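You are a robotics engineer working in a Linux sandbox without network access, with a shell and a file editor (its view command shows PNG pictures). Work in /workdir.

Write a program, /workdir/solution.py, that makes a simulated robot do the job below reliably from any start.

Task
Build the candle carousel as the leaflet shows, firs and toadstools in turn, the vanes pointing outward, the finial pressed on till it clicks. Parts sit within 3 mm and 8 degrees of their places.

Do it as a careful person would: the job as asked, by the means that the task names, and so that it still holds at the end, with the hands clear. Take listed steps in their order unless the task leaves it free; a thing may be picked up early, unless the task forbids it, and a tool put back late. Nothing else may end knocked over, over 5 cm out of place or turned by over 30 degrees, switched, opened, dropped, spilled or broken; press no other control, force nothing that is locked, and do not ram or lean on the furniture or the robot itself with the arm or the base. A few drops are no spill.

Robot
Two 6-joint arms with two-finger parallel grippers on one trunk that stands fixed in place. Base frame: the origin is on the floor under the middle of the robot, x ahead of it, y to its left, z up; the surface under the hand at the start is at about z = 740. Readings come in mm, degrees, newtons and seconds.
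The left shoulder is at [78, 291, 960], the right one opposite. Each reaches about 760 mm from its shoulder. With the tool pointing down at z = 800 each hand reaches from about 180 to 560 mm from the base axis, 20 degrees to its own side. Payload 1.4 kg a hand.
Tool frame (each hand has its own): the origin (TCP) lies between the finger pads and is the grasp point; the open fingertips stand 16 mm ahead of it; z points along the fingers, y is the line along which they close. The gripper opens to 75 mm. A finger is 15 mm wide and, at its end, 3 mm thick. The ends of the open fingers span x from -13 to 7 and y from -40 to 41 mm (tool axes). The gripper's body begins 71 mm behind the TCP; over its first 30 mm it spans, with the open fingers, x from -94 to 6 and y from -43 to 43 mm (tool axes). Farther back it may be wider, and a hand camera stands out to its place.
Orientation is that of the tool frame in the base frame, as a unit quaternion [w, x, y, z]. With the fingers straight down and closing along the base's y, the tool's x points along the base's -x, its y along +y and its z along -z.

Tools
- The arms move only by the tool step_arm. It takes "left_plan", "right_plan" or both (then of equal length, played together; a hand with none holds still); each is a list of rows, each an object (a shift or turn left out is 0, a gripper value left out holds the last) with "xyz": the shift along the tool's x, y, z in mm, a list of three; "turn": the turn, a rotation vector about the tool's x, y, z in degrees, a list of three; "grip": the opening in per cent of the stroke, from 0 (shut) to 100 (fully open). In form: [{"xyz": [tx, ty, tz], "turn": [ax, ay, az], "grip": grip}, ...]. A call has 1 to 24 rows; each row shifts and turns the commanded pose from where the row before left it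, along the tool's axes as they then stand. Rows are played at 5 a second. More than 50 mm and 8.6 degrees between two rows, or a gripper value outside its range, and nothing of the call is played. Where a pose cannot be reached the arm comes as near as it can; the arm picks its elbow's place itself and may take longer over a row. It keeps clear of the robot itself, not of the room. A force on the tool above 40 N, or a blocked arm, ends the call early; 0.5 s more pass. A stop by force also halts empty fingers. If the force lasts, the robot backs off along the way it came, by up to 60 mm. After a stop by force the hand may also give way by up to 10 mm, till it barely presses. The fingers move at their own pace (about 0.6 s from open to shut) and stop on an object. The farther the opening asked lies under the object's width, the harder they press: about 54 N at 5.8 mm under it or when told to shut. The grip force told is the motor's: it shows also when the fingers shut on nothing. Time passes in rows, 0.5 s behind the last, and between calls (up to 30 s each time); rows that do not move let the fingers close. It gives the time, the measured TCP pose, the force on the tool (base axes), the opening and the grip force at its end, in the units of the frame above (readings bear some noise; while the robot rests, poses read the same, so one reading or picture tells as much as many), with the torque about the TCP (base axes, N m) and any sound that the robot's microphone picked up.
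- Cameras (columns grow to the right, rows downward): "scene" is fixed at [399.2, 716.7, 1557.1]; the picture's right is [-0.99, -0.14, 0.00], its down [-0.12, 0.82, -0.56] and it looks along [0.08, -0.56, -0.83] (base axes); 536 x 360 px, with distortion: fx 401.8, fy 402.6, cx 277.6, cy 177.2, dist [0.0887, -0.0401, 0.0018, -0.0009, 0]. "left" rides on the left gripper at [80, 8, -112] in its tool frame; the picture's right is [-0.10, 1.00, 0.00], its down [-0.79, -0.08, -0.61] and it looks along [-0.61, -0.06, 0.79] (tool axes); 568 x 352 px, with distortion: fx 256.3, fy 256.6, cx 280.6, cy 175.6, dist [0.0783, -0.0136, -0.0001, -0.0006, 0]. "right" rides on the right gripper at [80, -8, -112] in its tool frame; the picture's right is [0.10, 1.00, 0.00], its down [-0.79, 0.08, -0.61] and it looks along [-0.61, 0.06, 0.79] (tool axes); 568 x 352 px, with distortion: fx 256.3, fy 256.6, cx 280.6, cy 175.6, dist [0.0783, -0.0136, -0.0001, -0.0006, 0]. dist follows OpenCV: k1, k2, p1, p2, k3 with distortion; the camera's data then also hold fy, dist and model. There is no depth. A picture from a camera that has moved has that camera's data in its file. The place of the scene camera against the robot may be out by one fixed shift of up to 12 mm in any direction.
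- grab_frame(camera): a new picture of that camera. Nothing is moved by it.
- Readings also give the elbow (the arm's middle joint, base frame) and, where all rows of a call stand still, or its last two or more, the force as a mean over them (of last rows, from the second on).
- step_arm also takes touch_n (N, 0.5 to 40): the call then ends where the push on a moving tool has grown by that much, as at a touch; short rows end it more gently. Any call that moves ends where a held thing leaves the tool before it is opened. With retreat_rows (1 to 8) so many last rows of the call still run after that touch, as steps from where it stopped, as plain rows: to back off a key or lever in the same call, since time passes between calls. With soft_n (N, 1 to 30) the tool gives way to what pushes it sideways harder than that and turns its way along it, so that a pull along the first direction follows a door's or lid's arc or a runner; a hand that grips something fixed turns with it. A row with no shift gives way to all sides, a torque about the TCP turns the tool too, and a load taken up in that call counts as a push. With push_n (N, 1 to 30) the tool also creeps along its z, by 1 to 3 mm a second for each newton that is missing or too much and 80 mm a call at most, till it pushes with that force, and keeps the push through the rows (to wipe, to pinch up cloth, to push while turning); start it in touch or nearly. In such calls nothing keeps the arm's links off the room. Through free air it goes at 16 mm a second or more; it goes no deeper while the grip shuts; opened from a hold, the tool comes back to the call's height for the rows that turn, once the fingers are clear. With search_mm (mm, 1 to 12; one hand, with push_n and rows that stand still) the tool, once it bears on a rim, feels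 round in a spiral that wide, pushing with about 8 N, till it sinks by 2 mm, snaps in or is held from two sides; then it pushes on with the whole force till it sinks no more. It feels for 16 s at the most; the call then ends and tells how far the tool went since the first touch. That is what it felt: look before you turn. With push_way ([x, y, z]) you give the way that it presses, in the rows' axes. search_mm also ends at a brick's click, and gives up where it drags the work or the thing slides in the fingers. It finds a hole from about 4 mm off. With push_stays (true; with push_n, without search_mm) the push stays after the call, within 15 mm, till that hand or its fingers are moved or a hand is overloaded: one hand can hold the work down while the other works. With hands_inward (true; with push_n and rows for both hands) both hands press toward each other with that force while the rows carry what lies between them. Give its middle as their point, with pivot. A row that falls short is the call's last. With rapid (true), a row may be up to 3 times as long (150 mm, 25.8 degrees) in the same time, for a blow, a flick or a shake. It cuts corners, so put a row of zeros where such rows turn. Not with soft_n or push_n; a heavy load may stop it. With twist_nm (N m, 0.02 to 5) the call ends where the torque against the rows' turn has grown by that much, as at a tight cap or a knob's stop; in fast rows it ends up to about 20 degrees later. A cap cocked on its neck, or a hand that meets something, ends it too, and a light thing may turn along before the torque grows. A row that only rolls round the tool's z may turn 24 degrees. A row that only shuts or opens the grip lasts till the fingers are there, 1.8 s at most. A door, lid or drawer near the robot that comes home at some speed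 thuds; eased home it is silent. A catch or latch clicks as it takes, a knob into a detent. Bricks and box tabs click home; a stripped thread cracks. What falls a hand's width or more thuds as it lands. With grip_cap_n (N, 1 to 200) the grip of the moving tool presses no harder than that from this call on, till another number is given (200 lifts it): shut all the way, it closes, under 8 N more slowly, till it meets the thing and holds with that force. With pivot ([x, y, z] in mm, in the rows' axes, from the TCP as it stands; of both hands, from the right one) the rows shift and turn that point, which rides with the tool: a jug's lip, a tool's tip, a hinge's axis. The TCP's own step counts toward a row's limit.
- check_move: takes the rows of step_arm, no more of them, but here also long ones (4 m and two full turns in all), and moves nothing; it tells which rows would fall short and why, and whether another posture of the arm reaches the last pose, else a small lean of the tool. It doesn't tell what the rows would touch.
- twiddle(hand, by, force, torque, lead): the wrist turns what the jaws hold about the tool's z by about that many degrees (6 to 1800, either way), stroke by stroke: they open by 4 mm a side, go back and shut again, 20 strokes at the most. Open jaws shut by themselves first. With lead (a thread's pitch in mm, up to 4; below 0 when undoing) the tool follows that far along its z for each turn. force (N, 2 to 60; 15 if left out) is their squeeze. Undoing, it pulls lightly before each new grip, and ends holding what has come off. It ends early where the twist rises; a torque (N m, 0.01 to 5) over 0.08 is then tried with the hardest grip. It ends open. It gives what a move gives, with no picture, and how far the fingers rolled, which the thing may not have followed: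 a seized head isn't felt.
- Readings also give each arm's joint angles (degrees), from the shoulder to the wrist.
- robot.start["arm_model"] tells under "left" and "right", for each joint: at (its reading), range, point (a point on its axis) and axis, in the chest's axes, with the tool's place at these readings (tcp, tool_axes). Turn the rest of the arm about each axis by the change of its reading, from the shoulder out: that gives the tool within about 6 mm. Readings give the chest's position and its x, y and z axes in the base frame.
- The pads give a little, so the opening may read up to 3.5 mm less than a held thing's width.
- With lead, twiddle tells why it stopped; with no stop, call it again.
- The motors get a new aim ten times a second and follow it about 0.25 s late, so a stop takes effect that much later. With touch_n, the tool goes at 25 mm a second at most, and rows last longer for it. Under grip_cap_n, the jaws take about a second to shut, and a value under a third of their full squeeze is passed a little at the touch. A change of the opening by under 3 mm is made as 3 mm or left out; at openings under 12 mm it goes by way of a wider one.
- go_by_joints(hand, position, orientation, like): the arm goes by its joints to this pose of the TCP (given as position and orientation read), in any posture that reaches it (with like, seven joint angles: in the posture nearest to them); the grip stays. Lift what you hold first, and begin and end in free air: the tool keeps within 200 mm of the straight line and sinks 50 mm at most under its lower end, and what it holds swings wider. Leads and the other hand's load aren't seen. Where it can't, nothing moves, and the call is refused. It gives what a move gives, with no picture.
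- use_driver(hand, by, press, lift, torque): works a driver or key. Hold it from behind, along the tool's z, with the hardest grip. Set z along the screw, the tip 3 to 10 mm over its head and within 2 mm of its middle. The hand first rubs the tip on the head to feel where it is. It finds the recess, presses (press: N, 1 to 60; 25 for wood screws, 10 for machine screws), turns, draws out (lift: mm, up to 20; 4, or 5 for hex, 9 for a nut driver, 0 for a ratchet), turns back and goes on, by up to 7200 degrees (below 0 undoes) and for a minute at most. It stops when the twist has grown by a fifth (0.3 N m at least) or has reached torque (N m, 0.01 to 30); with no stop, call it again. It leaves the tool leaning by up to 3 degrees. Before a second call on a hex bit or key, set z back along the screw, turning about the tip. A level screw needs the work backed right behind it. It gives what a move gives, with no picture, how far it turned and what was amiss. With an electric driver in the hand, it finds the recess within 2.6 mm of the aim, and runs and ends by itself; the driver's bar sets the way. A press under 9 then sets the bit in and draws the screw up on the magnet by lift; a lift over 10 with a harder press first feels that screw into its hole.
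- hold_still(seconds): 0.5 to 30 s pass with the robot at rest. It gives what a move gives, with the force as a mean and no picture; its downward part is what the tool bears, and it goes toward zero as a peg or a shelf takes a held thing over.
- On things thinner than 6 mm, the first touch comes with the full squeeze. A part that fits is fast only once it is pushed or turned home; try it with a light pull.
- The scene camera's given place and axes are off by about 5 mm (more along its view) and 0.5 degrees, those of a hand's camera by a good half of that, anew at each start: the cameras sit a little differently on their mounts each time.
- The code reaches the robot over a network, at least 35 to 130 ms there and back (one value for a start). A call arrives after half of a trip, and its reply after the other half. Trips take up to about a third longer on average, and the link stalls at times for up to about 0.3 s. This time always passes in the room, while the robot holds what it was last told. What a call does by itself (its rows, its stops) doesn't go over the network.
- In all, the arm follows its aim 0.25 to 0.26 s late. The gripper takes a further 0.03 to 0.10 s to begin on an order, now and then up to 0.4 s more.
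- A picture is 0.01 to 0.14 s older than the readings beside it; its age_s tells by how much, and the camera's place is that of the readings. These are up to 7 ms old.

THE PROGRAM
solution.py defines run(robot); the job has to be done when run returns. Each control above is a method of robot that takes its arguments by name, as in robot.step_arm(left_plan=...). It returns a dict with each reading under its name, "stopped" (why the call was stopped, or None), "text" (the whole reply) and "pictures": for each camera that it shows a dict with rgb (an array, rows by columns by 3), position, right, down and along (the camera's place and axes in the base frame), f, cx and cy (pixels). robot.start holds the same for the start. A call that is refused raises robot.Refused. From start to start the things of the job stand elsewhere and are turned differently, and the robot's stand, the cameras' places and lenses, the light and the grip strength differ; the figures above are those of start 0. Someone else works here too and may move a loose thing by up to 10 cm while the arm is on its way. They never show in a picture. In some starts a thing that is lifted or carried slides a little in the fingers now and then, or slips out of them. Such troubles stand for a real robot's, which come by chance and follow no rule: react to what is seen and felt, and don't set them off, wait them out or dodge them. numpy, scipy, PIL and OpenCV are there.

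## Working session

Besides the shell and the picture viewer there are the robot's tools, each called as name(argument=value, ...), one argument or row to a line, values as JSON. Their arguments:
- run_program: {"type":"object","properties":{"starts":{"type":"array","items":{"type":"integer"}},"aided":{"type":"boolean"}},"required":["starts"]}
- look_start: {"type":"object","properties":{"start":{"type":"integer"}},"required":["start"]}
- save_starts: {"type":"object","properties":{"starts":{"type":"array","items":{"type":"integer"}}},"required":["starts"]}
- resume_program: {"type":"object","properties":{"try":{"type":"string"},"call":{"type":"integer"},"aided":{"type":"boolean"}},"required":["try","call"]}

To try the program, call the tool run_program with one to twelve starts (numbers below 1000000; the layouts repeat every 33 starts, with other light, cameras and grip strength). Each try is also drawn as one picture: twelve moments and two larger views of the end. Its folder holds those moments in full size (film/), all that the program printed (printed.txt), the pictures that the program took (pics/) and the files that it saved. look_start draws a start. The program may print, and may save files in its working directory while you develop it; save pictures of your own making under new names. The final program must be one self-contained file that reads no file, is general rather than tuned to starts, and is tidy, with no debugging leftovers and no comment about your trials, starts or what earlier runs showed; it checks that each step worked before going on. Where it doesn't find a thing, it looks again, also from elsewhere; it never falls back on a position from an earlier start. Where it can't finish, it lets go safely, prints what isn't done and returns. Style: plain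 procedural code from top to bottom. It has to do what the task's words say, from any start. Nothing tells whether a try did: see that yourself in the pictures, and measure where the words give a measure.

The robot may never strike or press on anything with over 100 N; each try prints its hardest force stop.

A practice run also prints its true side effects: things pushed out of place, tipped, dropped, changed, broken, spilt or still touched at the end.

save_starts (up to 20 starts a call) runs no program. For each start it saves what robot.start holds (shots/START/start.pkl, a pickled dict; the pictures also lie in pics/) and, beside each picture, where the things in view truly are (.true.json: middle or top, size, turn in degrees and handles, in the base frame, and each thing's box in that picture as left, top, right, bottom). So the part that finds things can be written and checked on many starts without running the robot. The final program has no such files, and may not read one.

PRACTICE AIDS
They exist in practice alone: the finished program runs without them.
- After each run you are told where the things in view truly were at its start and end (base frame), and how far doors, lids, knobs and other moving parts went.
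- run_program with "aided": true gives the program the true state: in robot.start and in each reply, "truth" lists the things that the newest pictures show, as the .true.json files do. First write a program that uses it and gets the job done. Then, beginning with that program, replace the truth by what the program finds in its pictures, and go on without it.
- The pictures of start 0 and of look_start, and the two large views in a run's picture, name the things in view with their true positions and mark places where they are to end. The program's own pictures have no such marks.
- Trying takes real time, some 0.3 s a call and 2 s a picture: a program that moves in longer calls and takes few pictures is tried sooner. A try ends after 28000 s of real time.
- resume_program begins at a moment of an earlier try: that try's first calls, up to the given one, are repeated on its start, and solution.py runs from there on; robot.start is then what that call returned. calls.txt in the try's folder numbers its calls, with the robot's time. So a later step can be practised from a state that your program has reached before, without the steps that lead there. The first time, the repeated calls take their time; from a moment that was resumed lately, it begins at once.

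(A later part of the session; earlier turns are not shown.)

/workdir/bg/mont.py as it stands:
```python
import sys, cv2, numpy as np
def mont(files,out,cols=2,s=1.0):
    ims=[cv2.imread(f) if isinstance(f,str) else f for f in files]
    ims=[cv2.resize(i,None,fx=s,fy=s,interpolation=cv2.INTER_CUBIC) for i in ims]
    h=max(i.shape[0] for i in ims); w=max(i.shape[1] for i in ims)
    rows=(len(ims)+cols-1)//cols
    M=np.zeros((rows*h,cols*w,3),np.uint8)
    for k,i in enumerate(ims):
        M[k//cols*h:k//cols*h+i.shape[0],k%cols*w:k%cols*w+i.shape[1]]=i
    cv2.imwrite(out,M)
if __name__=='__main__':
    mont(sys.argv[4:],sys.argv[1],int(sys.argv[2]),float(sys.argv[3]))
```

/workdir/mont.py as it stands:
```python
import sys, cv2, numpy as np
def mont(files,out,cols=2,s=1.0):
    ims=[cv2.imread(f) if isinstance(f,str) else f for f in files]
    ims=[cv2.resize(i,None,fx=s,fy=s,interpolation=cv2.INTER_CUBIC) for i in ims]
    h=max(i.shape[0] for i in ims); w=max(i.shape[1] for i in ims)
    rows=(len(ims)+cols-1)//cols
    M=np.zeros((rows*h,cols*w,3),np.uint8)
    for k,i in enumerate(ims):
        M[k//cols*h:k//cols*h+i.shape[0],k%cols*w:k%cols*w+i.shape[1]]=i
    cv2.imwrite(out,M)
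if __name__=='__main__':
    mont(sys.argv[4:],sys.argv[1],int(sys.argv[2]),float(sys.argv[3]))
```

run_program(
  starts=[134,135,140,148,157,161,163],
)

```text
start 134: the program ran to its end; ended at 2678 s after 1390 calls; force stops 0; side effects: none; picture: runs/029_start134/film.png
truly, at the start (base frame, mm): spindle turntable middle [476.0, 369.0, 824.0], turned -7.0 degrees; fir figure middle [295.0, 536.0, 776.0], turned -72.0 degrees; toadstool figure middle [277.0, 463.0, 769.0], turned 26.0 degrees; fir figure middle [350.0, 458.0, 776.0], turned 134.0 degrees; toadstool figure middle [197.0, 517.0, 769.0], turned -25.0 degrees; turned pillar middle [424.0, 519.0, 810.0], turned -90.0 degrees; turned pillar middle [424.0, 463.0, 810.0], turned -90.0 degrees; top beam middle [264.0, 577.0, 749.0], turned -2.0 degrees; small candle middle [224.0, 241.0, 780.0], turned -90.0 degrees; small candle middle [224.0, 191.0, 780.0], turned -90.0 degrees; small candle middle [224.0, 141.0, 780.0], turned -90.0 degrees; small candle middle [224.0, 91.0, 780.0], turned -90.0 degrees; fan hub middle [227.0, 14.0, 773.0], turned -113.0 degrees; fan vane middle [324.0, -34.0, 764.0], turned -90.0 degrees; fan vane middle [390.0, -34.0, 764.0], turned -90.0 degrees; fan vane middle [456.0, -34.0, 764.0], turned -90.0 degrees
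truly, at the end (base frame, mm): spindle turntable middle [388.0, 166.0, 832.0], turned -69.0 degrees; fir figure middle [374.0, 136.0, 811.0], turned -151.0 degrees; toadstool figure middle [358.0, 179.0, 803.0], turned -75.0 degrees; fir figure middle [401.0, 196.0, 811.0], turned 109.0 degrees; turned pillar middle [388.0, 98.0, 814.0], turned -120.0 degrees; turned pillar middle [388.0, 234.0, 814.0], turned -131.0 degrees; top beam middle [388.0, 166.0, 866.0], turned -90.0 degrees; small candle middle [334.0, 113.0, 798.0], turned -139.0 degrees; small candle middle [441.0, 112.0, 798.0], turned -110.0 degrees; small candle middle [441.0, 220.0, 798.0], turned -80.0 degrees; small candle middle [334.0, 220.0, 798.0], turned -139.0 degrees; fan hub middle [388.0, 166.0, 911.0], turned -122.0 degrees; fan vane middle [417.0, 111.0, 911.0], turned -62.0 degrees; fan vane middle [421.0, 220.0, 911.0], turned 58.0 degrees; fan vane middle [355.0, 113.0, 911.0], turned -122.0 degrees; fan vane middle [451.0, 164.0, 911.0], turned -2.0 degrees
Setback: the fingers did not close well on the vane
Setback: the fingers did not close well on the vane
Setback: the finial has slid in the left hand
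Setback: the finial has slid in the left hand
Setback: the finial has slid in the left hand
Setback: the finial has slid in the left hand
Setback: the finial has slid in the left hand
Setback: the finial has slid in the left hand
The carousel is built.

start 135: the program ran to its end; ended at 2394 s after 1191 calls; force stops 0; side effects: none; picture: runs/029_start135/film.png
truly, at the start (base frame, mm): spindle turntable middle [607.0, 421.0, 815.0], turned -6.0 degrees; fir figure middle [424.0, 512.0, 779.0], turned -90.0 degrees; toadstool figure middle [475.0, 480.0, 769.0], turned 3.0 degrees; fir figure middle [305.0, 381.0, 776.0], turned -146.0 degrees; toadstool figure middle [597.0, 507.0, 769.0], turned 45.0 degrees; turned pillar middle [524.0, 519.0, 810.0], turned -90.0 degrees; turned pillar middle [524.0, 463.0, 810.0], turned -90.0 degrees; top beam middle [306.0, 493.0, 753.0], turned -33.0 degrees; small candle middle [324.0, 241.0, 780.0], turned -90.0 degrees; small candle middle [324.0, 191.0, 780.0], turned -90.0 degrees; small candle middle [324.0, 141.0, 780.0], turned -90.0 degrees; small candle middle [324.0, 91.0, 780.0], turned -90.0 degrees; fan hub middle [314.0, -11.0, 773.0], turned 35.0 degrees; fan vane middle [424.0, -34.0, 764.0], turned -90.0 degrees; fan vane middle [490.0, -34.0, 764.0], turned -90.0 degrees; fan vane middle [590.0, 19.0, 751.0], turned -38.0 degrees
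truly, at the end (base frame, mm): spindle turntable middle [488.0, 166.0, 832.0], turned -57.0 degrees; fir figure middle [481.0, 133.0, 811.0], turned 104.0 degrees; toadstool figure middle [456.0, 173.0, 804.0], turned -20.0 degrees; fir figure middle [494.0, 198.0, 811.0], turned -140.0 degrees; turned pillar middle [488.0, 98.0, 814.0], turned -130.0 degrees; turned pillar middle [488.0, 234.0, 814.0], turned -115.0 degrees; top beam middle [488.0, 166.0, 866.0], turned 90.0 degrees; small candle middle [541.0, 219.0, 798.0], turned -49.0 degrees; small candle middle [542.0, 112.0, 798.0], turned -41.0 degrees; small candle middle [434.0, 112.0, 798.0], turned -100.0 degrees; small candle middle [434.0, 219.0, 798.0], turned -50.0 degrees; fan hub middle [488.0, 166.0, 911.0], turned 58.0 degrees; fan vane middle [455.0, 113.0, 912.0], turned -122.0 degrees; fan vane middle [518.0, 111.0, 911.0], turned -62.0 degrees; fan vane middle [521.0, 220.0, 911.0], turned 58.0 degrees; fan vane middle [425.0, 168.0, 911.0], turned 178.0 degrees
Setback: the candle does not go home
Setback: the fingers did not close well on the vane
The carousel is built.

start 140: the program ran to its end; ended at 3190 s after 1582 calls; force stops 0; side effects: none; picture: runs/029_start140/film.png
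truly, at the start (base frame, mm): spindle turntable middle [574.0, 366.0, 824.0], turned -90.0 degrees; fir figure middle [523.0, 508.0, 776.0], turned -71.0 degrees; toadstool figure middle [427.0, 420.0, 769.0], turned 156.0 degrees; fir figure middle [371.0, 385.0, 776.0], turned 172.0 degrees; toadstool figure middle [350.0, 292.0, 769.0], turned -140.0 degrees; turned pillar middle [574.0, 519.0, 810.0], turned -90.0 degrees; turned pillar middle [574.0, 463.0, 810.0], turned -90.0 degrees; top beam middle [365.0, 520.0, 753.0], turned -51.0 degrees; small candle middle [374.0, 241.0, 780.0], turned -90.0 degrees; small candle middle [374.0, 191.0, 780.0], turned -90.0 degrees; small candle middle [374.0, 141.0, 780.0], turned -90.0 degrees; small candle middle [374.0, 91.0, 780.0], turned -90.0 degrees; fan hub middle [372.0, 11.0, 773.0], turned -171.0 degrees; fan vane middle [474.0, -34.0, 764.0], turned -90.0 degrees; fan vane middle [540.0, -34.0, 764.0], turned -90.0 degrees; fan vane middle [645.0, 23.0, 751.0], turned -34.0 degrees
truly, at the end (base frame, mm): spindle turntable middle [538.0, 166.0, 832.0], turned -110.0 degrees; fir figure middle [524.0, 196.0, 811.0], turned -92.0 degrees; toadstool figure middle [567.0, 180.0, 804.0], turned 110.0 degrees; fir figure middle [552.0, 137.0, 811.0], turned 103.0 degrees; toadstool figure middle [508.0, 152.0, 803.0], turned -124.0 degrees; turned pillar middle [537.0, 98.0, 814.0], turned -120.0 degrees; turned pillar middle [538.0, 235.0, 814.0], turned -120.0 degrees; top beam middle [537.0, 166.0, 866.0], turned -90.0 degrees; small candle middle [484.0, 221.0, 798.0], turned -100.0 degrees; small candle middle [591.0, 112.0, 798.0], turned -53.0 degrees; small candle middle [591.0, 220.0, 798.0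], turned -90.0 degrees; small candle middle [484.0, 113.0, 798.0], turned -101.0 degrees; fan hub middle [537.0, 166.0, 911.0], turned 37.0 degrees; fan vane middle [587.0, 203.0, 912.0], turned 37.0 degrees; fan vane middle [530.0, 228.0, 912.0], turned 97.0 degrees; fan vane middle [479.0, 191.0, 911.0], turned 157.0 degrees
Setback: the right hand does not get round the beam
Setback: the beam has slid, or its seat has turned away
Setback: the right hand cannot reach its goal
Setback: the left hand does not get round the vane
Setback: the left hand did not get to its goal
Setback: the vane is not in the right hand
Setback: the fingers did not close well on the vane
Setback: there is no way to take a vane
Setback: the right hand does not get round the vane
Setback: there is no way to take a vane
Setback: there is no way to take a vane
Setback: there is no way to take a vane
Setback: there is no way to take a vane
Setback: the right hand does not get round the vane
Setback: there is no way to take a vane
Setback: there is no way to take a vane
Setback: there is no way to take a vane
Setback: the left hand does not get round the vane
Setback: there is no way to take a vane
The carousel is built.

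start 148: the program ran to its end; ended at 4282 s after 2166 calls; force stops 0; side effects: none; picture: runs/029_start148/film.png
truly, at the start (base frame, mm): spindle turntable middle [574.0, 166.0, 824.0], turned -90.0 degrees; fir figure middle [431.0, 311.0, 776.0], turned 154.0 degrees; toadstool figure middle [523.0, 241.0, 769.0], turned 176.0 degrees; fir figure middle [374.0, 345.0, 776.0], turned -80.0 degrees; toadstool figure middle [664.0, 218.0, 760.0], turned 118.0 degrees; turned pillar middle [574.0, 319.0, 810.0], turned -90.0 degrees; turned pillar middle [574.0, 263.0, 810.0], turned -90.0 degrees; top beam middle [367.0, 251.0, 753.0], turned -8.0 degrees; small candle middle [374.0, 41.0, 780.0], turned -90.0 degrees; small candle middle [374.0, -9.0, 780.0], turned -90.0 degrees; small candle middle [374.0, -59.0, 780.0], turned -90.0 degrees; small candle middle [374.0, -109.0, 780.0], turned -90.0 degrees; fan hub middle [355.0, -205.0, 773.0], turned 145.0 degrees; fan vane middle [335.0, -74.0, 759.0], turned -98.0 degrees; fan vane middle [480.0, -251.0, 759.0], turned -176.0 degrees; fan vane middle [669.0, -235.0, 755.0], turned -81.0 degrees
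truly, at the end (base frame, mm): spindle turntable middle [538.0, -34.0, 832.0], turned 169.0 degrees; fir figure middle [520.0, -7.0, 811.0], turned 114.0 degrees; toadstool figure middle [565.0, -16.0, 804.0], turned 83.0 degrees; fir figure middle [556.0, -61.0, 811.0], turned 164.0 degrees; toadstool figure middle [511.0, -52.0, 803.0], turned 84.0 degrees; turned pillar middle [538.0, 35.0, 814.0], turned -120.0 degrees; turned pillar middle [538.0, -102.0, 814.0], turned -121.0 degrees; top beam middle [537.0, -33.0, 866.0], turned -90.0 degrees; small candle middle [592.0, 20.0, 798.0], turned -131.0 degrees; small candle middle [484.0, 20.0, 798.0], turned -89.0 degrees; small candle middle [484.0, -88.0, 798.0], turned -79.0 degrees; small candle middle [592.0, -87.0, 798.0], turned -100.0 degrees; fan hub middle [537.0, -34.0, 911.0], turned 65.0 degrees; fan vane middle [563.0, 23.0, 912.0], turned 65.0 degrees; fan vane middle [474.0, -39.0, 911.0], turned -175.0 degrees; fan vane middle [511.0, -91.0, 911.0], turned -115.0 degrees
Setback: the fir does not go into its place
Setback: the right hand does not get round the vane
Setback: the hole of the finial is hidden
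Setback: the finial does not come up
Setback: the hole of the finial is hidden
Setback: the finial cannot be set from this grasp
Setback: the hole of the finial is hidden
Setback: the finial has slid in the left hand
Setback: the finial has slid in the left hand
Setback: the finial has slid in the left hand
Setback: the finial has slid in the left hand
Setback: the finial has slid in the left hand
Setback: the finial has slid in the left hand
Setback: the finial has slid in the left hand
Setback: the finial has slid in the left hand
Setback: the finial has slid in the left hand
Setback: the finial has slid in the left hand
Setback: the finial has slid in the left hand
Setback: the finial has slid in the left hand
Setback: the finial has slid in the left hand
Setback: the finial has slid in the left hand
Not done: these parts are not in their places: {'finial': 1}

start 157: the program ran to its end; ended at 2275 s after 1165 calls; force stops 0; side effects: none; picture: runs/029_start157/film.png
truly, at the start (base frame, mm): spindle turntable middle [576.0, 204.0, 824.0], turned -59.0 degrees; fir figure middle [392.0, 431.0, 767.0], turned 104.0 degrees; toadstool figure middle [488.0, 310.0, 769.0], turned 98.0 degrees; fir figure middle [399.0, 255.0, 776.0], turned -1.0 degrees; toadstool figure middle [282.0, 135.0, 769.0], turned 105.0 degrees; turned pillar middle [524.0, 369.0, 810.0], turned -90.0 degrees; turned pillar middle [524.0, 313.0, 810.0], turned -90.0 degrees; top beam middle [300.0, 367.0, 753.0], turned 111.0 degrees; small candle middle [324.0, 91.0, 780.0], turned -90.0 degrees; small candle middle [324.0, 41.0, 780.0], turned -90.0 degrees; small candle middle [324.0, -9.0, 780.0], turned -90.0 degrees; small candle middle [324.0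, -59.0, 780.0], turned -90.0 degrees; fan hub middle [298.0, -165.0, 773.0], turned -69.0 degrees; fan vane middle [619.0, -147.0, 750.0], turned -117.0 degrees; fan vane middle [490.0, -184.0, 764.0], turned -90.0 degrees; fan vane middle [556.0, -184.0, 764.0], turned -90.0 degrees
truly, at the end (base frame, mm): spindle turntable middle [488.0, 16.0, 832.0], turned -79.0 degrees; fir figure middle [469.0, -11.0, 811.0], turned -56.0 degrees; toadstool figure middle [460.0, 34.0, 804.0], turned 67.0 degrees; fir figure middle [506.0, 43.0, 811.0], turned -95.0 degrees; turned pillar middle [488.0, -52.0, 814.0], turned -113.0 degrees; turned pillar middle [488.0, 84.0, 814.0], turned -120.0 degrees; top beam middle [488.0, 15.0, 866.0], turned 90.0 degrees; small candle middle [542.0, 69.0, 798.0], turned -81.0 degrees; small candle middle [434.0, 70.0, 798.0], turned -101.0 degrees; small candle middle [541.0, -38.0, 798.0], turned -111.0 degrees; small candle middle [434.0, -38.0, 798.0], turned -89.0 degrees; fan hub middle [488.0, 16.0, 911.0], turned -21.0 degrees; fan vane middle [430.0, 39.0, 912.0], turned 159.0 degrees; fan vane middle [498.0, -46.0, 911.0], turned -81.0 degrees; fan vane middle [439.0, -23.0, 912.0], turned -141.0 degrees; fan vane middle [479.0, 78.0, 911.0], turned 99.0 degrees
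Setback: the fingers did not close well on the vane
The carousel is built.

start 161: the program ran to its end; ended at 5779 s after 2734 calls; force stops 0; side effects: none; picture: runs/029_start161/film.png
truly, at the start (base frame, mm): spindle turntable middle [550.0, 146.0, 824.0], turned -107.0 degrees; fir figure middle [456.0, 339.0, 776.0], turned 135.0 degrees; toadstool figure middle [395.0, 198.0, 769.0], turned 131.0 degrees; fir figure middle [467.0, 250.0, 776.0], turned -18.0 degrees; toadstool figure middle [283.0, 86.0, 769.0], turned -147.0 degrees; turned pillar middle [524.0, 319.0, 810.0], turned -90.0 degrees; turned pillar middle [524.0, 263.0, 810.0], turned -90.0 degrees; top beam middle [325.0, 324.0, 753.0], turned 134.0 degrees; small candle middle [324.0, 41.0, 780.0], turned -90.0 degrees; small candle middle [324.0, -9.0, 780.0], turned -90.0 degrees; small candle middle [324.0, -59.0, 780.0], turned -90.0 degrees; small candle middle [324.0, -109.0, 780.0], turned -90.0 degrees; fan hub middle [313.0, -211.0, 773.0], turned 153.0 degrees; fan vane middle [424.0, -234.0, 764.0], turned -90.0 degrees; fan vane middle [490.0, -234.0, 764.0], turned -90.0 degrees; fan vane middle [607.0, -236.0, 755.0], turned -64.0 degrees
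truly, at the end (base frame, mm): spindle turntable middle [487.0, -34.0, 832.0], turned -127.0 degrees; fir figure middle [492.0, -67.0, 811.0], turned -96.0 degrees; toadstool figure middle [455.0, -39.0, 803.0], turned 138.0 degrees; fir figure middle [483.0, -2.0, 811.0], turned -82.0 degrees; turned pillar middle [488.0, 34.0, 814.0], turned -120.0 degrees; turned pillar middle [488.0, -102.0, 814.0], turned -79.0 degrees; top beam middle [488.0, -35.0, 866.0], turned 90.0 degrees; small candle middle [434.0, 20.0, 798.0], turned -100.0 degrees; small candle middle [434.0, -88.0, 798.0], turned -105.0 degrees; small candle middle [542.0, 20.0, 798.0], turned -110.0 degrees; fan hub middle [487.0, -34.0, 911.0], turned 169.0 degrees; fan vane middle [507.0, -93.0, 913.0], turned -71.0 degrees; fan vane middle [446.0, -81.0, 912.0], turned -131.0 degrees; fan vane middle [466.0, 26.0, 910.0], turned 109.0 degrees; fan vane middle [528.0, 14.0, 911.0], turned 49.0 degrees; fan vane middle [425.0, -22.0, 910.0], turned 169.0 degrees
Setback: it is not to be seen how the fir sits in the hand
Setback: the hole of the finial is hidden
Setback: the hole of the finial is hidden
Setback: the hole of the finial is hidden
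Setback: the hole of the finial is hidden
Setback: the hole of the finial is hidden
Setback: the hole of the finial is hidden
Setback: the hole of the finial is hidden
Setback: the hole of the finial is hidden
Setback: the hole of the finial is hidden
Setback: the hole of the finial is hidden
Setback: the hole of the finial is hidden
Setback: the hole of the finial is hidden
Setback: the hole of the finial is hidden
Setback: the hole of the finial is hidden
Setback: the hole of the finial is hidden
Setback: the hole of the finial is hidden
Setback: the hole of the finial is hidden
Setback: the hole of the finial is hidden
Setback: the finial cannot be set from this grasp
Not done: these parts are not in their places: {'finial': 1}

start 163: the program ran to its end; ended at 2930 s after 1485 calls; force stops 0; side effects: none; picture: runs/029_start163/film.png
truly, at the start (base frame, mm): spindle turntable middle [658.0, 291.0, 815.0], turned -9.0 degrees; fir figure middle [402.0, 467.0, 755.0], turned 7.0 degrees; toadstool figure middle [439.0, 377.0, 769.0], turned -89.0 degrees; fir figure middle [443.0, 310.0, 776.0], turned 76.0 degrees; toadstool figure middle [339.0, 42.0, 769.0], turned 138.0 degrees; turned pillar middle [501.0, 429.0, 810.0], turned -78.0 degrees; turned pillar middle [512.0, 374.0, 810.0], turned -78.0 degrees; top beam middle [346.0, 275.0, 753.0], turned 104.0 degrees; small candle middle [363.0, 116.0, 780.0], turned -78.0 degrees; small candle middle [373.0, 67.0, 780.0], turned -78.0 degrees; small candle middle [384.0, 18.0, 780.0], turned -78.0 degrees; small candle middle [394.0, -31.0, 780.0], turned -78.0 degrees; fan hub middle [382.0, -131.0, 773.0], turned -178.0 degrees; fan vane middle [518.0, -132.0, 764.0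], turned -78.0 degrees; fan vane middle [582.0, -119.0, 764.0], turned -78.0 degrees; fan vane middle [649.0, -120.0, 757.0], turned 169.0 degrees
truly, at the end (base frame, mm): spindle turntable middle [539.0, 76.0, 832.0], turned 140.0 degrees; fir figure middle [536.0, 109.0, 811.0], turned 108.0 degrees; toadstool figure middle [506.0, 73.0, 804.0], turned 56.0 degrees; fir figure middle [541.0, 43.0, 811.0], turned -95.0 degrees; turned pillar middle [553.0, 10.0, 814.0], turned -81.0 degrees; turned pillar middle [524.0, 143.0, 814.0], turned -108.0 degrees; top beam middle [539.0, 76.0, 866.0], turned 102.0 degrees; small candle middle [497.0, 12.0, 798.0], turned -96.0 degrees; small candle middle [475.0, 117.0, 798.0], turned -88.0 degrees; small candle middle [580.0, 140.0, 798.0], turned -58.0 degrees; small candle middle [603.0, 35.0, 798.0], turned -89.0 degrees; fan hub middle [539.0, 76.0, 911.0], turned -30.0 degrees; fan vane middle [594.0, 45.0, 911.0], turned -30.0 degrees; fan vane middle [593.0, 108.0, 911.0], turned 30.0 degrees; fan vane middle [539.0, 139.0, 911.0], turned 90.0 degrees; fan vane middle [540.0, 13.0, 911.0], turned -90.0 degrees
Setback: the left camera cannot see the place of the beam
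Setback: the beam has slid, or its seat has turned away
Setback: the left hand does not get round the vane
The carousel is built.
```

```bash
cd /workdir; cat ll.sh pp.sh sm.sh; grep -n "fetch finial" runs/029_start{134,148,161}/log.txt | head -60
```

```text
#!/bin/bash
# ./ll.sh START [from_call [to_call]] : the newest log of a start without the quiet lines
d=$(ls -d /workdir/runs/*_start$1 | tail -1); grep -v '^\.' $d/log.txt | awk -v a=${2:-0} -v b=${3:-99999} '{n=$1+0} ($1 !~ /^[0-9]+$/) || (n>=a && n<=b)' | cut -c1-${W:-200}
#!/bin/bash
# ./pp.sh START pattern... : montage of debug pictures
d=$(ls -d /workdir/runs/*_start$1 | tail -1); shift; f=""; for p in "$@"; do f="$f $(ls $d/dbg*$p*.png)"; done; echo $f | sed "s#$d/##g"; python3 /workdir/mont.py /workdir/v/a.png 1 ${SC:-0.8} $f
#!/bin/bash
# ./sm.sh RUN : one summary per start of a batch
for d in /workdir/runs/$1_start*; do echo "== $(basename $d) $(grep -- ' -- ' $d/log.txt | tail -1) $(grep END $d/log.txt)"; grep -E "SETBACK|CRASH|Error|STOP| turn |survey" $d/log.txt | cut -c1-${W:-130} | head -${N:-14}; done
runs/029_start134/log.txt:1296: 1161 fetch finial right 2 74.0 36 at[-0. -0. 19.6] w24 tilt0 [-198. -363. 10.] 0 22
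runs/029_start148/log.txt:1766: 1554 fetch finial right 4 73.0 38 at[-0. -1.74 19.45] w24 tilt10 [-223. -273. 3.] 0 18
runs/029_start148/log.txt:1845: 1617 fetch finial right 3 2.0 44 at[4.92 4.13 17.26] w24 tilt40 [-62. -215. 11.] 0 26
runs/029_start148/log.txt:2115: 1863 fetch finial right 7 2.0 46 at[3.83 6.63 16.03] w24 tilt50 [-134. 51. 12.] 0 18
runs/029_start148/log.txt:2192: 1927 fetch finial right 3 2.0 42 at[0. 5. 18.26] w24 tilt30 [49. -358. 12.] 0 34
runs/029_start148/log.txt:2224: 1957 fetch finial left 3 1.0 44 at[0. 6.43 17.26] w24 tilt40 [-174. 156. 11.] 0 34
runs/029_start148/log.txt:2307: 2024 fetch finial left 3 1.0 44 at[4.13 4.92 17.26] w24 tilt40 [-152. 335. 12.] 0 34
runs/029_start161/log.txt:1305: 1153 fetch finial right 2 2.0 42 at[-5. 0. 18.26] w24 tilt30 [6. -445. 3.] 0 34
runs/029_start161/log.txt:1382: 1216 fetch finial right 3 2.0 42 at[-4.33 -2.5 18.26] w24 tilt30 [-52. -379. 12.] 0 34
runs/029_start161/log.txt:1468: 1287 fetch finial left 2 1.0 42 at[1.71 4.7 18.26] w24 tilt30 [-151. 260. 13.] 0 34
runs/029_start161/log.txt:1599: 1401 fetch finial right 5 2.0 46 at[-3.83 -6.63 16.03] w24 tilt50 [-152. 335. 11.] 0 34
runs/029_start161/log.txt:1674: 1466 fetch finial right 7 2.0 44 at[-6.33 -1.12 17.26] w24 tilt40 [-100. -108. 10.] 0 34
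runs/029_start161/log.txt:1760: 1533 fetch finial right 4 2.0 42 at[4.33 2.5 18.26] w24 tilt30 [54. -335. 11.] 0 22
runs/029_start161/log.txt:1845: 1602 fetch finial right 4 2.0 42 at[0. 5. 18.26] w24 tilt30 [34. -342. 11.] 0 34
runs/029_start161/log.txt:1926: 1668 fetch finial left 3 1.0 42 at[-4.33 2.5 18.26] w24 tilt30 [-106. -159. 11.] 0 22
runs/029_start161/log.txt:2054: 1782 fetch finial left 3 1.0 42 at[-3.83 3.21 18.26] w24 tilt30 [-132. 271. 12.] 0 34
runs/029_start161/log.txt:2141: 1854 fetch finial left 3 2.0 42 at[2.5 -4.33 18.26] w24 tilt30 [-159. -133. 11.] 0 18
runs/029_start161/log.txt:2270: 1967 fetch finial left 4 2.0 42 at[3.21 3.83 18.26] w24 tilt30 [81. 260. 11.] 0 34
runs/029_start161/log.txt:2353: 2033 fetch finial right 3 2.0 42 at[4.33 -2.5 18.26] w24 tilt30 [-135. 204. 12.] 0 34
runs/029_start161/log.txt:2494: 2161 fetch finial right 3 2.0 42 at[-4.7 -1.71 18.26] w24 tilt30 [-127. 119. 12.] 0 34
runs/029_start161/log.txt:2581: 2230 fetch finial right 4 2.0 42 at[2.5 -4.33 18.26] w24 tilt30 [-149. -340. 11.] 0 34
runs/029_start161/log.txt:2661: 2297 fetch finial left 3 2.0 42 at[2.5 -4.33 18.26] w24 tilt30 [-170. 129. 11.] 0 34
runs/029_start161/log.txt:2796: 2418 fetch finial right 3 2.0 42 at[4.7 -1.71 18.26] w24 tilt30 [-137. 149. 12.] 0 34
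runs/029_start161/log.txt:2926: 2536 fetch finial left 4 2.0 42 at[3.21 3.83 18.26] w24 tilt30 [-126. 193. 11.] 0 34
runs/029_start161/log.txt:3055: 2649 fetch finial left 3 2.0 42 at[-4.92 -0.87 18.26] w24 tilt30 [84. 359. 12.] 0 18
runs/029_start161/log.txt:3134: 2713 fetch finial left 4 2.0 42 at[-1.71 -4.7 18.26] w24 tilt30 [-115. 364. 12.] 0 30
```

```bash
cd /workdir; awk '/fetch finial/{f=1} f' runs/029_start134/log.txt | grep -v "^\." | cut -c1-200 | head -90
```

```text
 1161 fetch finial right 2 74.0 36 at[-0. -0. 19.6] w24 tilt0 [-198. -363. 10.] 0 22
 1166 before finial 0.0 0 True [0. 0. 0. 0. 0. 0.]
 1172 look right [((0.0), 0), ((0.0), 0)] [0. 0. 0. 0. 0. 0.]
 1175 look right [((0.0), 0), ((0.0), 0)] [0. 0. 0. 0. 0. 0.]
 1175 reached finial 0.7 [-0.2 0.6 -0.4]
 1178 hold finial [(0.0)] 0 22.8 1 [0. 0. -0. 0. -0. -0.]
 1178 -- 1521s cpu318 335MB 19 seated
 1179 hold finial [(0.0)] 0 22.8 1 [0. 0. 0. 0. 0. 0.]
 1180 hole 0.97 122.0 27.0
 1184 look left [((0.0), 0), ((0.0), 0)] [0. 0. 0. 0. 0. 0.]
 1185 look right [((0.0), 0), ((0.0), 0)] [0. 0. 0. 0. 0. 0.]
 1185 hold finial [(0.55), (0.77)] 91 22.8 1 [-0.6 0.1 -0.7 0.4 0.4 -0. ]
 1185 hole 2.34 4.0 4.0
 1185 deliver finial right inf inf (82, 'at[5.87 -4.92 3.17] w24 tilt130')
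 1191 hold finial [(0.52), (0.59)] 70 22.8 1 [0.1 -0.2 -0.3 -0.2 0.5 0. ]
 1195 hold finial [(0.55), (0.62)] 59 22.8 1 [0. -0. -0. -0.8 0.4 0.1]
 1199 hold finial [(0.76), (0.43)] 53 22.8 1 [-0.1 -0.1 0.3 -0.6 0.1 0. ]
 1199 find_held [(0.45), (0.41)] 0.56 1 [-0.2 -0.3 0.3 -1.5 0.5 -0.1]
 1203 hold finial [(0.62), (0.57)] 58 22.8 1 [-0.1 -0.3 0.2 -0.5 0.5 0.1]
 1203 reached finial 0.7 [1.1 -0.7 -1.2]
 1206 swap 2.3 24 22.8
 1211 hold finial [(0.72), (0.63)] 73 22.8 1 [-0.2 -0.1 -1.4 -0.1 2.3 0.3]
 1213 -- 1566s cpu329 335MB 19 seated
 1214 hold finial [(0.78)] 34 22.8 1 [-0.7 0. 0.6 -0.2 1.1 0.1]
 1214 deliver finial left inf inf (42, 'at[4.92 4.13 17.26] w24 tilt40')
 1219 look right [((0.0), 0), ((0.0), 0)] [0. 0. 0. 0. 0. 0.]
 1219 hold finial [(0.76), (0.55)] 63 22.8 1 [0.1 0.2 -1.1 -0.1 2. -0.2]
 1223 look right [((0.0), 0), ((0.0), 0)] [0. 0. 0. 0. 0. 0.]
 1223 hold finial [(0.75), (0.56)] 64 22.8 1 [-0.4 0.2 -0.5 -0. 2.1 -0. ]
 1227 look right [((0.0), 0), ((0.0), 0)] [0. 0. 0. 0. 0. 0.]
 1227 hold finial [(0.68), (0.54)] 47 22.8 1 [-0.6 0.2 -0.5 -0. 2.7 -0. ]
 1228 SETBACK the finial has slid in the left hand
 1228 -- 1582s cpu333 335MB 19 seated
 1229 hold finial [(0.71)] 32 22.8 1 [0.2 -0.3 1.2 0.4 -2.2 -0. ]
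 1229 deliver finial left inf inf (42, 'at[4.92 4.13 17.26] w24 tilt40')
 1236 look right [((0.0), 0), ((0.0), 43)] [0. 0. 0. 0. 0. 0.]
 1236 hold finial [(0.78), (0.62)] 64 22.5 1 [-0.1 0.1 -0.8 -0. 1.9 -0.2]
 1237 SETBACK the finial has slid in the left hand
 1237 -- 1594s cpu336 335MB 19 seated
 1238 hold finial [(0.68)] 31 22.5 1 [0.1 -0.1 1.1 0.2 -3. -0. ]
 1238 deliver finial left inf inf (41, 'at[4.92 4.13 17.26] w24 tilt40')
 1246 look right [((0.0), 0), ((0.0), 0)] [0. 0. 0. 0. 0. 0.]
 1246 hold finial [(0.71), (0.48)] 63 22.5 1 [-0.1 0.1 -0.8 -0.1 2.6 0. ]
 1250 look right [((0.0), 0), ((0.0), 0)] [0. 0. 0. 0. 0. 0.]
 1250 hold finial [(0.68), (0.46)] 62 22.5 1 [-0.3 0. -0.5 -0.1 2.1 -0. ]
 1251 SETBACK the finial has slid in the left hand
 1251 -- 1610s cpu339 335MB 19 seated
 1252 hold finial [(0.55)] 32 22.5 1 [0.4 -0.3 1.1 0.3 -2.4 -0.1]
 1252 deliver finial left inf inf (41, 'at[4.92 4.13 17.26] w24 tilt40')
 1259 look right [((0.0), 0), ((0.0), 0)] [0. 0. 0. 0. 0. 0.]
 1259 hold finial [(0.77), (0.52)] 61 22.5 1 [-0. 0.2 -0.7 -0.2 1.5 -0. ]
 1263 look right [((0.0), 0), ((0.0), 0)] [0. 0. 0. 0. 0. 0.]
 1263 hold finial [(0.65), (0.5)] 61 22.5 1 [0.8 0. -0.2 -0.1 -3.2 0. ]
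 1267 look right [((0.0), 0), ((0.0), 0)] [0. 0. 0. 0. 0. 0.]
 1267 hold finial [(0.61), (0.52)] 45 22.5 1 [-0.8 0.2 -0.2 -0.2 3.2 0.2]
 1268 SETBACK the finial has slid in the left hand
 1268 -- 1630s cpu343 335MB 19 seated
 1269 hold finial [(0.7)] 31 22.5 1 [0.3 -0.3 1.2 0.4 -2.3 0. ]
 1269 deliver finial left inf inf (42, 'at[-3.21 -5.57 17.26] w24 tilt40')
 1276 hold finial [(0.77), (0.69)] 64 22.5 1 [-0.3 -0. -0.6 0.1 2.2 -0.1]
 1280 hold finial [(0.68), (0.61)] 60 22.5 1 [0.3 -0.1 0.2 0. -2.6 -0. ]
 1281 SETBACK the finial has slid in the left hand
 1281 -- 1647s cpu347 335MB 19 seated
 1282 hold finial [(0.73)] 33 22.5 1 [-0.4 -0. 0.3 0.1 1.2 -0.1]
 1282 deliver finial left inf inf (42, 'at[-3.21 -5.57 17.26] w24 tilt40')
 1288 hold finial [(0.78), (0.81)] 63 22.5 1 [-0.4 0.1 -0.2 -0. 1.6 -0.1]
 1289 SETBACK the finial has slid in the left hand
 1289 -- 1659s cpu350 335MB 19 seated
 1290 hold finial [(0.66)] 32 22.5 1 [-0. -0.1 1. 0.1 -2.4 -0. ]
 1290 deliver finial left inf inf (44, 'at[4.92 4.13 17.26] w24 tilt40')
 1297 hold finial [(0.83), (0.64)] 63 22.5 1 [-0.2 0.2 -0.8 -0.1 2.3 -0.1]
 1301 hold finial [(0.78), (0.55)] 61 22.5 1 [0.6 0. -0.1 -0.1 -3.1 0. ]
 1305 hold finial [(0.72), (0.59)] 46 22.5 1 [0.5 0.1 -0. -0.1 -3.4 -0.2]
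 1309 look right [((0.0), 0), ((0.0), 59)] [0. 0. 0. 0. 0. 0.]
 1309 hold finial [(0.77), (0.63)] 50 22.5 1 [0.2 0. -0.2 0. -2.1 -0.2]
 1313 look right [((0.0), 0), ((0.0), 45)] [0. 0. 0. 0. 0. 0.]
 1313 hold finial [(0.55), (0.53)] 51 22.5 1 [-0.7 0.2 -0.2 -0.3 3.2 0.2]
 1313 reached finial 0.6 [-1.1 -0.4 -0. ]
 1315 look right [((0.0), 0), ((0.0), 44)] [0. 0. 0. 0. 0. 0.]
 1316 swap 3.2 24 22.8
 1321 look right [((0.0), 0), ((0.0), 56)] [0. 0. 0. 0. 0. 0.]
 1321 hold finial [(0.64), (0.46)] 71 22.8 1 [-0. 0.6 0.3 -0. -0.3 -0.4]
 1322 -- 1694s cpu356 335MB 19 seated
 1323 look right [((0.0), 0), ((0.0), 56)] [0. 0. 0. 0. 0. 0.]
 1323 hold finial [(0.51)] 36 22.8 1 [-0.6 0.1 1.3 -0.1 0. 0. ]
 1323 deliver finial right 1.3 1.3 None
 1328 hold finial [(0.67), (0.53)] 58 22.8 1 [-0.5 0.1 0.9 -0. 0.1 0. ]
 1328 hold finial [(0.69), (0.59)] 55 22.8 1 [-0. -0. -0.3 0. 0.5 0. ]
 1351 line_up [-5.9 -2.6 3. ] [-2.1 0.4 0.1] [0.5 -1.1 -2.9] [-1. 1.8 -0.1] [1.9 1.2 2.6] [-0.6 -0.4 1. ]
 1354 entry [0. -0.1 -3.1] [1. 1.1 1.3]
```

```bash
cd /workdir; W=150 ./ll.sh 161 1150 1470 | grep -v "look " | head -90; ls runs/029_start161/dbg1[1-4]*
```

```text
 1153 left vane 0.68 296 [-0.4 0.2 0.6 2.4 2.6 -0.3] [([0.36, 0.51, 137.79, -1.2 , 1.2 , 169.21])]
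 1153 -- 1466s cpu298 486MB 19 seated
 1153 fetch finial right 2 2.0 42 at[-5. 0. 18.26] w24 tilt30 [6. -445. 3.] 0 34
 1158 before finial 0.84 52 True [0.1 -0. -0.1 -0.1 -0. 0. ]
 1164 reached finial 0.9 [-0.8 -0.2 -0.2]
 1167 hold finial [(0.62)] 37 21.8 1 [-1.2 0.2 0.2 -0.2 -0.8 0. ]
 1167 -- 1480s cpu301 486MB 19 seated
 1168 hold finial [(0.6)] 36 21.8 1 [-0.3 0.1 0.6 -0. -0.3 0. ]
 1169 hole 0.85 66.0 54.0
 1174 hold finial [(0.55), (0.45)] 94 21.8 1 [-0.9 0. 1. -0.2 -0.4 0.2]
 1174 hole 0.87 46.0 50.0
 1175 hole 0.82 70.0 54.0
 1176 hole 0.82 72.0 54.0
 1181 hold finial [(0.62), (0.34)] 92 21.8 0 [2.1 -0.6 -4.4 0.4 1.2 0. ]
 1181 find_held [(0.44), (0.38)] 0.5 0 [2.2 -0.8 -4.5 0.3 1.2 -0.1]
 1181 hole 0.87 21.0 45.0
 1182 hole 0.66 89.0 28.0
 1188 hold finial [(0.56), (0.59)] 74 21.8 0 [-0.5 0.2 0.5 -0.1 -0.5 0. ]
 1188 hole 0.76 60.0 54.0
 1189 hole 0.78 66.0 55.0
 1194 hold finial [(0.46), (0.55)] 88 21.8 1 [-0.5 0.3 0.7 -0.1 -0.6 -0. ]
 1194 hole 0.8 19.0 55.0
 1195 hole 0.74 70.0 55.0
 1201 hold finial [(0.57), (0.59)] 87 21.8 1 [-0.1 -0.3 -0.5 0.2 0.3 -0.1]
 1201 hole 0.95 103.0 54.0
 1208 SETBACK the hole of the finial is hidden
 1208 -- 1528s cpu308 486MB 19 seated
 1216 -- 1534s cpu309 486MB 19 seated
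 1216 fetch finial right 3 2.0 42 at[-4.33 -2.5 18.26] w24 tilt30 [-52. -379. 12.] 0 34
 1219 before finial 0.87 52 True [0.5 0.3 0.1 0. 0. -0.1]
 1225 reached finial 0.9 [-0.3 -0.3 -0.1]
 1228 hold finial [(0.88)] 36 21.8 0 [0.4 0.1 -0.4 -0.1 0.3 -0. ]
 1228 -- 1545s cpu312 486MB 19 seated
 1229 hold finial [(0.88)] 36 21.8 0 [0.2 -0. -0.3 -0. 0.1 -0. ]
 1230 hole 0.84 143.0 54.0
 1235 hold finial [(0.77), (0.39)] 91 21.8 0 [-0.6 0. 1. -0.2 -0. 0.2]
 1235 find_held [(0.46), (0.41), (0.03)] 0.53 0 [-1.1 -0.1 1.1 -1.4 2.9 0.9]
 1235 hole 0.85 57.0 53.0
 1236 hole 0.72 73.0 42.0
 1241 hold finial [(0.76), (0.52)] 80 21.8 0 [0.5 0.1 -1.3 0.2 0.6 -0.2]
 1241 hole 0.75 39.0 38.0
 1242 hole 0.8 67.0 55.0
 1248 hold finial [(0.82), (0.37)] 91 21.8 0 [0.6 -0.3 -1. 0.2 -0.2 0.1]
 1248 find_held [(0.49), (0.45)] 0.57 0 [0.8 -0.3 -1.1 -0.1 -1.5 0.5]
 1248 hole 0.88 20.0 53.0
 1249 hole 0.72 86.0 29.0
 1255 hold finial [(0.68), (0.39)] 69 21.8 0 [0.3 -0.1 -0.8 0.2 0.3 -0.1]
 1255 find_held [(0.43), (0.38)] 0.5 0 [0.3 -0.1 -0.9 0.2 1.5 0.1]
 1255 hole 0.89 48.0 55.0
 1256 hole 0.8 78.0 38.0
 1262 hold finial [(0.74), (0.63)] 90 21.8 0 [-0.5 0.1 0.7 -0.2 -0.3 0.1]
 1262 hole 1.01 73.0 53.0
 1263 hole 0.87 97.0 17.0
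 1270 hold finial [(0.83), (0.5)] 93 21.8 0 [0. 0.1 -0.1 0. 0.3 -0.1]
 1270 hole 0.89 103.0 54.0
 1277 SETBACK the hole of the finial is hidden
 1277 -- 1597s cpu318 486MB 19 seated
 1287 -- 1606s cpu319 486MB 19 seated
 1287 fetch finial left 2 1.0 42 at[1.71 4.7 18.26] w24 tilt30 [-151. 260. 13.] 0 34
 1290 before finial 0.67 51 True [0.8 -0.4 -1. 0.1 0.1 0. ]
 1296 reached finial 0.9 [0.2 -1.4 0.8]
 1299 hold finial [(0.68)] 38 22.3 0 [-2.5 -0. -0.7 0.1 -1.3 0. ]
 1299 -- 1618s cpu322 486MB 19 seated
 1300 hold finial [(0.66)] 39 22.3 0 [-0.4 -0. 0.5 0. -0. 0. ]
 1301 hole 0.67 95.0 24.0
 1306 hold finial [(0.39), (0.61)] 82 22.3 1 [-0.7 0.1 -0. 1.5 4. -1. ]
 1306 find_held [(0.52), (-0.04), (0.21)] 0.61 1 [-1.5 0.5 0.1 3.2 9.5 -2.5]
 1306 hole 0.73 45.0 54.0
 1307 hole 0.51 96.0 10.0
 1308 hole 0.52 95.0 11.0
 1313 hold finial [(0.58), (0.69)] 79 22.3 1 [0.2 -0. -0.5 -0.2 1.4 0.3]
 1313 hole 0.62 27.0 53.0
 1314 hole 0.52 82.0 26.0
 1320 hold finial [(0.43), (0.84)] 66 22.3 0 [2.2 0.2 -3.7 -0.1 0. -0. ]
 1320 find_held [(0.53), (0.46)] 0.67 0 [2.5 0.3 -3.9 -0.3 -1. -0. ]
 1320 hole 1.27 158.0 45.0
 1321 hole 0.76 57.0 54.0
 1326 hold finial [(0.43), (0.62)] 73 22.3 0 [-0.8 -0.1 0.9 0. 0.1 -0. ]
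 1326 find_held [(0.47), (0.29)] 0.56 1 [-0.9 0.2 1.3 -0.2 0.3 0.4]
 1326 hole 0.87 98.0 55.0
 1327 hole 0.7 51.0 55.0
 1333 hold finial [(0.39), (0.66)] 77 22.3 1 [0. 0.1 -0.5 -0.3 0.3 0.3]
 1333 find_held [(0.46), (0.38)] 0.54 0 [-0.1 -0.1 -0.4 -0.5 2.1 0.6]
 1333 hole 0.86 101.0 55.0
 1340 SETBACK the hole of the finial is hidden
 1340 -- 1663s cpu328 486MB 19 seated
 1348 -- 1673s cpu333 486MB 19 seated
 1401 survey 24 [] [('fir', (0.52))]
 1401 -- 1713s cpu339 486MB 19 seated
 1401 fetch finial right 5 2.0 46 at[-3.83 -6.63 16.03] w24 tilt50 [-152. 335. 11.] 0 34
runs/029_start161/dbg1107_swap.png
runs/029_start161/dbg1120_study.png
runs/029_start161/dbg1125_over.png
runs/029_start161/dbg1153_left.png
runs/029_start161/dbg1167_took.png
runs/029_start161/dbg1174_hole.png
runs/029_start161/dbg1181_hole.png
runs/029_start161/dbg1188_hole.png
runs/029_start161/dbg1194_hole.png
runs/029_start161/dbg1201_hole.png
runs/029_start161/dbg1228_took.png
runs/029_start161/dbg1235_hole.png
runs/029_start161/dbg1241_hole.png
runs/029_start161/dbg1248_hole.png
runs/029_start161/dbg1255_hole.png
runs/029_start161/dbg1262_hole.png
runs/029_start161/dbg1270_hole.png
runs/029_start161/dbg1299_took.png
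runs/029_start161/dbg1306_hole.png
runs/029_start161/dbg1313_hole.png
runs/029_start161/dbg1320_hole.png
runs/029_start161/dbg1326_hole.png
runs/029_start161/dbg1333_hole.png
runs/029_start161/dbg1414_took.png
runs/029_start161/dbg1421_hole.png
runs/029_start161/dbg1428_hole.png
runs/029_start161/dbg1436_hole.png
runs/029_start161/dbg1443_hole.png
runs/029_start161/dbg1451_hole.png
runs/029_start161/dbg1478_took.png
runs/029_start161/dbg1485_hole.png
runs/029_start161/dbg1491_hole.png
runs/029_start161/dbg1498_hole.png
```

```bash
cd /workdir; grep -h " hole " runs/029_start161/log.txt | grep -v SETB | awk '{printf "%s:%s ",$1,$3}'; echo; grep -h " hole " runs/029_start148/log.txt | grep -v SETB| awk '{printf "%s:%s ",$1,$3}'; echo; grep -h " hole " runs/02[4-9]_*/log.txt | grep -v SETB | awk '$3>1.45{printf "%s ",$3}'
```

```text
1169:0.85 1174:0.87 1175:0.82 1176:0.82 1181:0.87 1182:0.66 1188:0.76 1189:0.78 1194:0.8 1195:0.74 1201:0.95 1230:0.84 1235:0.85 1236:0.72 1241:0.75 1242:0.8 1248:0.88 1249:0.72 1255:0.89 1256:0.8 1262:1.01 1263:0.87 1270:0.89 1301:0.67 1306:0.73 1307:0.51 1308:0.52 1313:0.62 1314:0.52 1320:1.27 1321:0.76 1326:0.87 1327:0.7 1333:0.86 1416:0.98 1421:0.81 1422:0.85 1428:0.77 1429:0.73 1430:0.72 1436:0.87 1437:0.81 1443:0.89 1444:0.59 1451:0.91 1480:0.58 1485:0.81 1486:1.13 1491:0.77 1492:1.0 1498:0.7 1499:0.77 1505:0.88 1506:0.86 1511:0.89 1512:0.75 1518:0.82 1547:0.64 1552:0.8 1553:0.83 1559:0.8 1560:0.86 1566:0.78 1567:0.44 1574:0.8 1575:0.81 1580:0.87 1581:0.72 1587:0.95 1619:0.53 1624:0.88 1625:0.75 1626:0.75 1632:0.61 1633:0.43 1640:0.88 1641:0.75 1646:0.89 1647:0.8 1653:0.88 1684:0.68 1689:0.58 1690:0.57 1691:0.55 1696:0.68 1697:0.61 1703:0.74 1704:0.77 1709:1.12 1710:0.73 1716:0.89 1796:0.76 1801:0.71 1802:0.54 1807:0.66 1808:0.73 1815:0.71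 1816:0.54 1824:1.1 1825:0.92 1830:0.74 1831:0.75 1837:0.86 1870:0.61 1875:0.73 1876:0.51 1877:0.56 1882:0.7 1883:0.56 1889:0.77 1890:0.81 1895:0.96 1896:0.71 1902:0.87 1981:0.55 1986:0.7 1987:0.84 1992:0.72 1993:0.78 1999:0.78 2000:0.62 2006:0.71 2007:0.82 2012:0.83 2013:0.66 2019:0.82 2052:0.77 2057:0.8 2058:0.69 2064:0.86 2065:0.89 2072:0.83 2073:0.47 2079:0.76 2080:0.9 2085:0.91 2086:0.91 2092:0.9 2176:0.54 2181:0.84 2182:0.8 2187:0.78 2188:0.74 2194:0.77 2195:0.46 2201:1.09 2202:0.8 2207:0.77 2208:0.78 2214:0.89 2248:0.48 2253:0.82 2254:0.75 2255:0.73 2260:0.81 2261:0.48 2267:0.73 2268:0.77 2273:0.9 2274:0.74 2280:0.91 2311:0.6 2316:0.61 2317:0.5 2323:0.8 2324:0.83 2330:0.7 2331:0.51 2337:0.8 2338:0.91 2343:0.89 2344:0.57 2350:0.86 2433:0.74 2439:0.71 2440:1.0 2441:1.0 2447:0.83 2448:0.66 2455:1.13 2456:0.83 2461:0.87 2462:0.7 2468:0.82 2553:0.74 2558:0.67 2559:0.45 2560:0.45 2565:0.76 2566:0.53 2572:1.36 2573:0.83 2578:0.76 2579:0.76 2585:0.89 2666:0.7 2671:0.7 2672:0.7 2673:0.69 2678:0.65 2679:0.66 2685:0.83 2686:0.87 2691:0.77 2692:0.7 2698:0.88 2727:1.49 
1570:0.74 1575:0.72 1576:0.72 1577:0.73 1582:0.61 1583:0.55 1589:1.34 1590:0.74 1595:0.96 1596:0.81 1602:0.87 1631:0.76 1636:0.82 1637:0.79 1643:2.35 1880:0.57 1885:0.72 1886:0.79 1892:0.68 1893:0.65 1894:0.7 1899:0.75 1900:0.76 1905:0.93 1906:0.72 1912:0.92 1941:2.88 1971:0.93 1976:0.81 1977:0.54 1983:0.75 1984:0.88 1990:1.27 1991:0.65 1997:0.69 1998:1.11 2003:0.87 2004:0.74 2010:0.9 2041:3.14 
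2.51 1.55 2.04 2.11 1.6 2.45 2.9 2.66 1.93 1.9 2.06 2.34 1.82 1.56 2.35 2.88 3.14 2.35 1.49 2.53 
```

```bash
cd /workdir; SC=0.7 ./pp.sh 161 1174_hole 1181_hole 1188_hole 1194_hole 1201_hole
```

```text
dbg1174_hole.png dbg1181_hole.png dbg1188_hole.png dbg1194_hole.png dbg1201_hole.png
```

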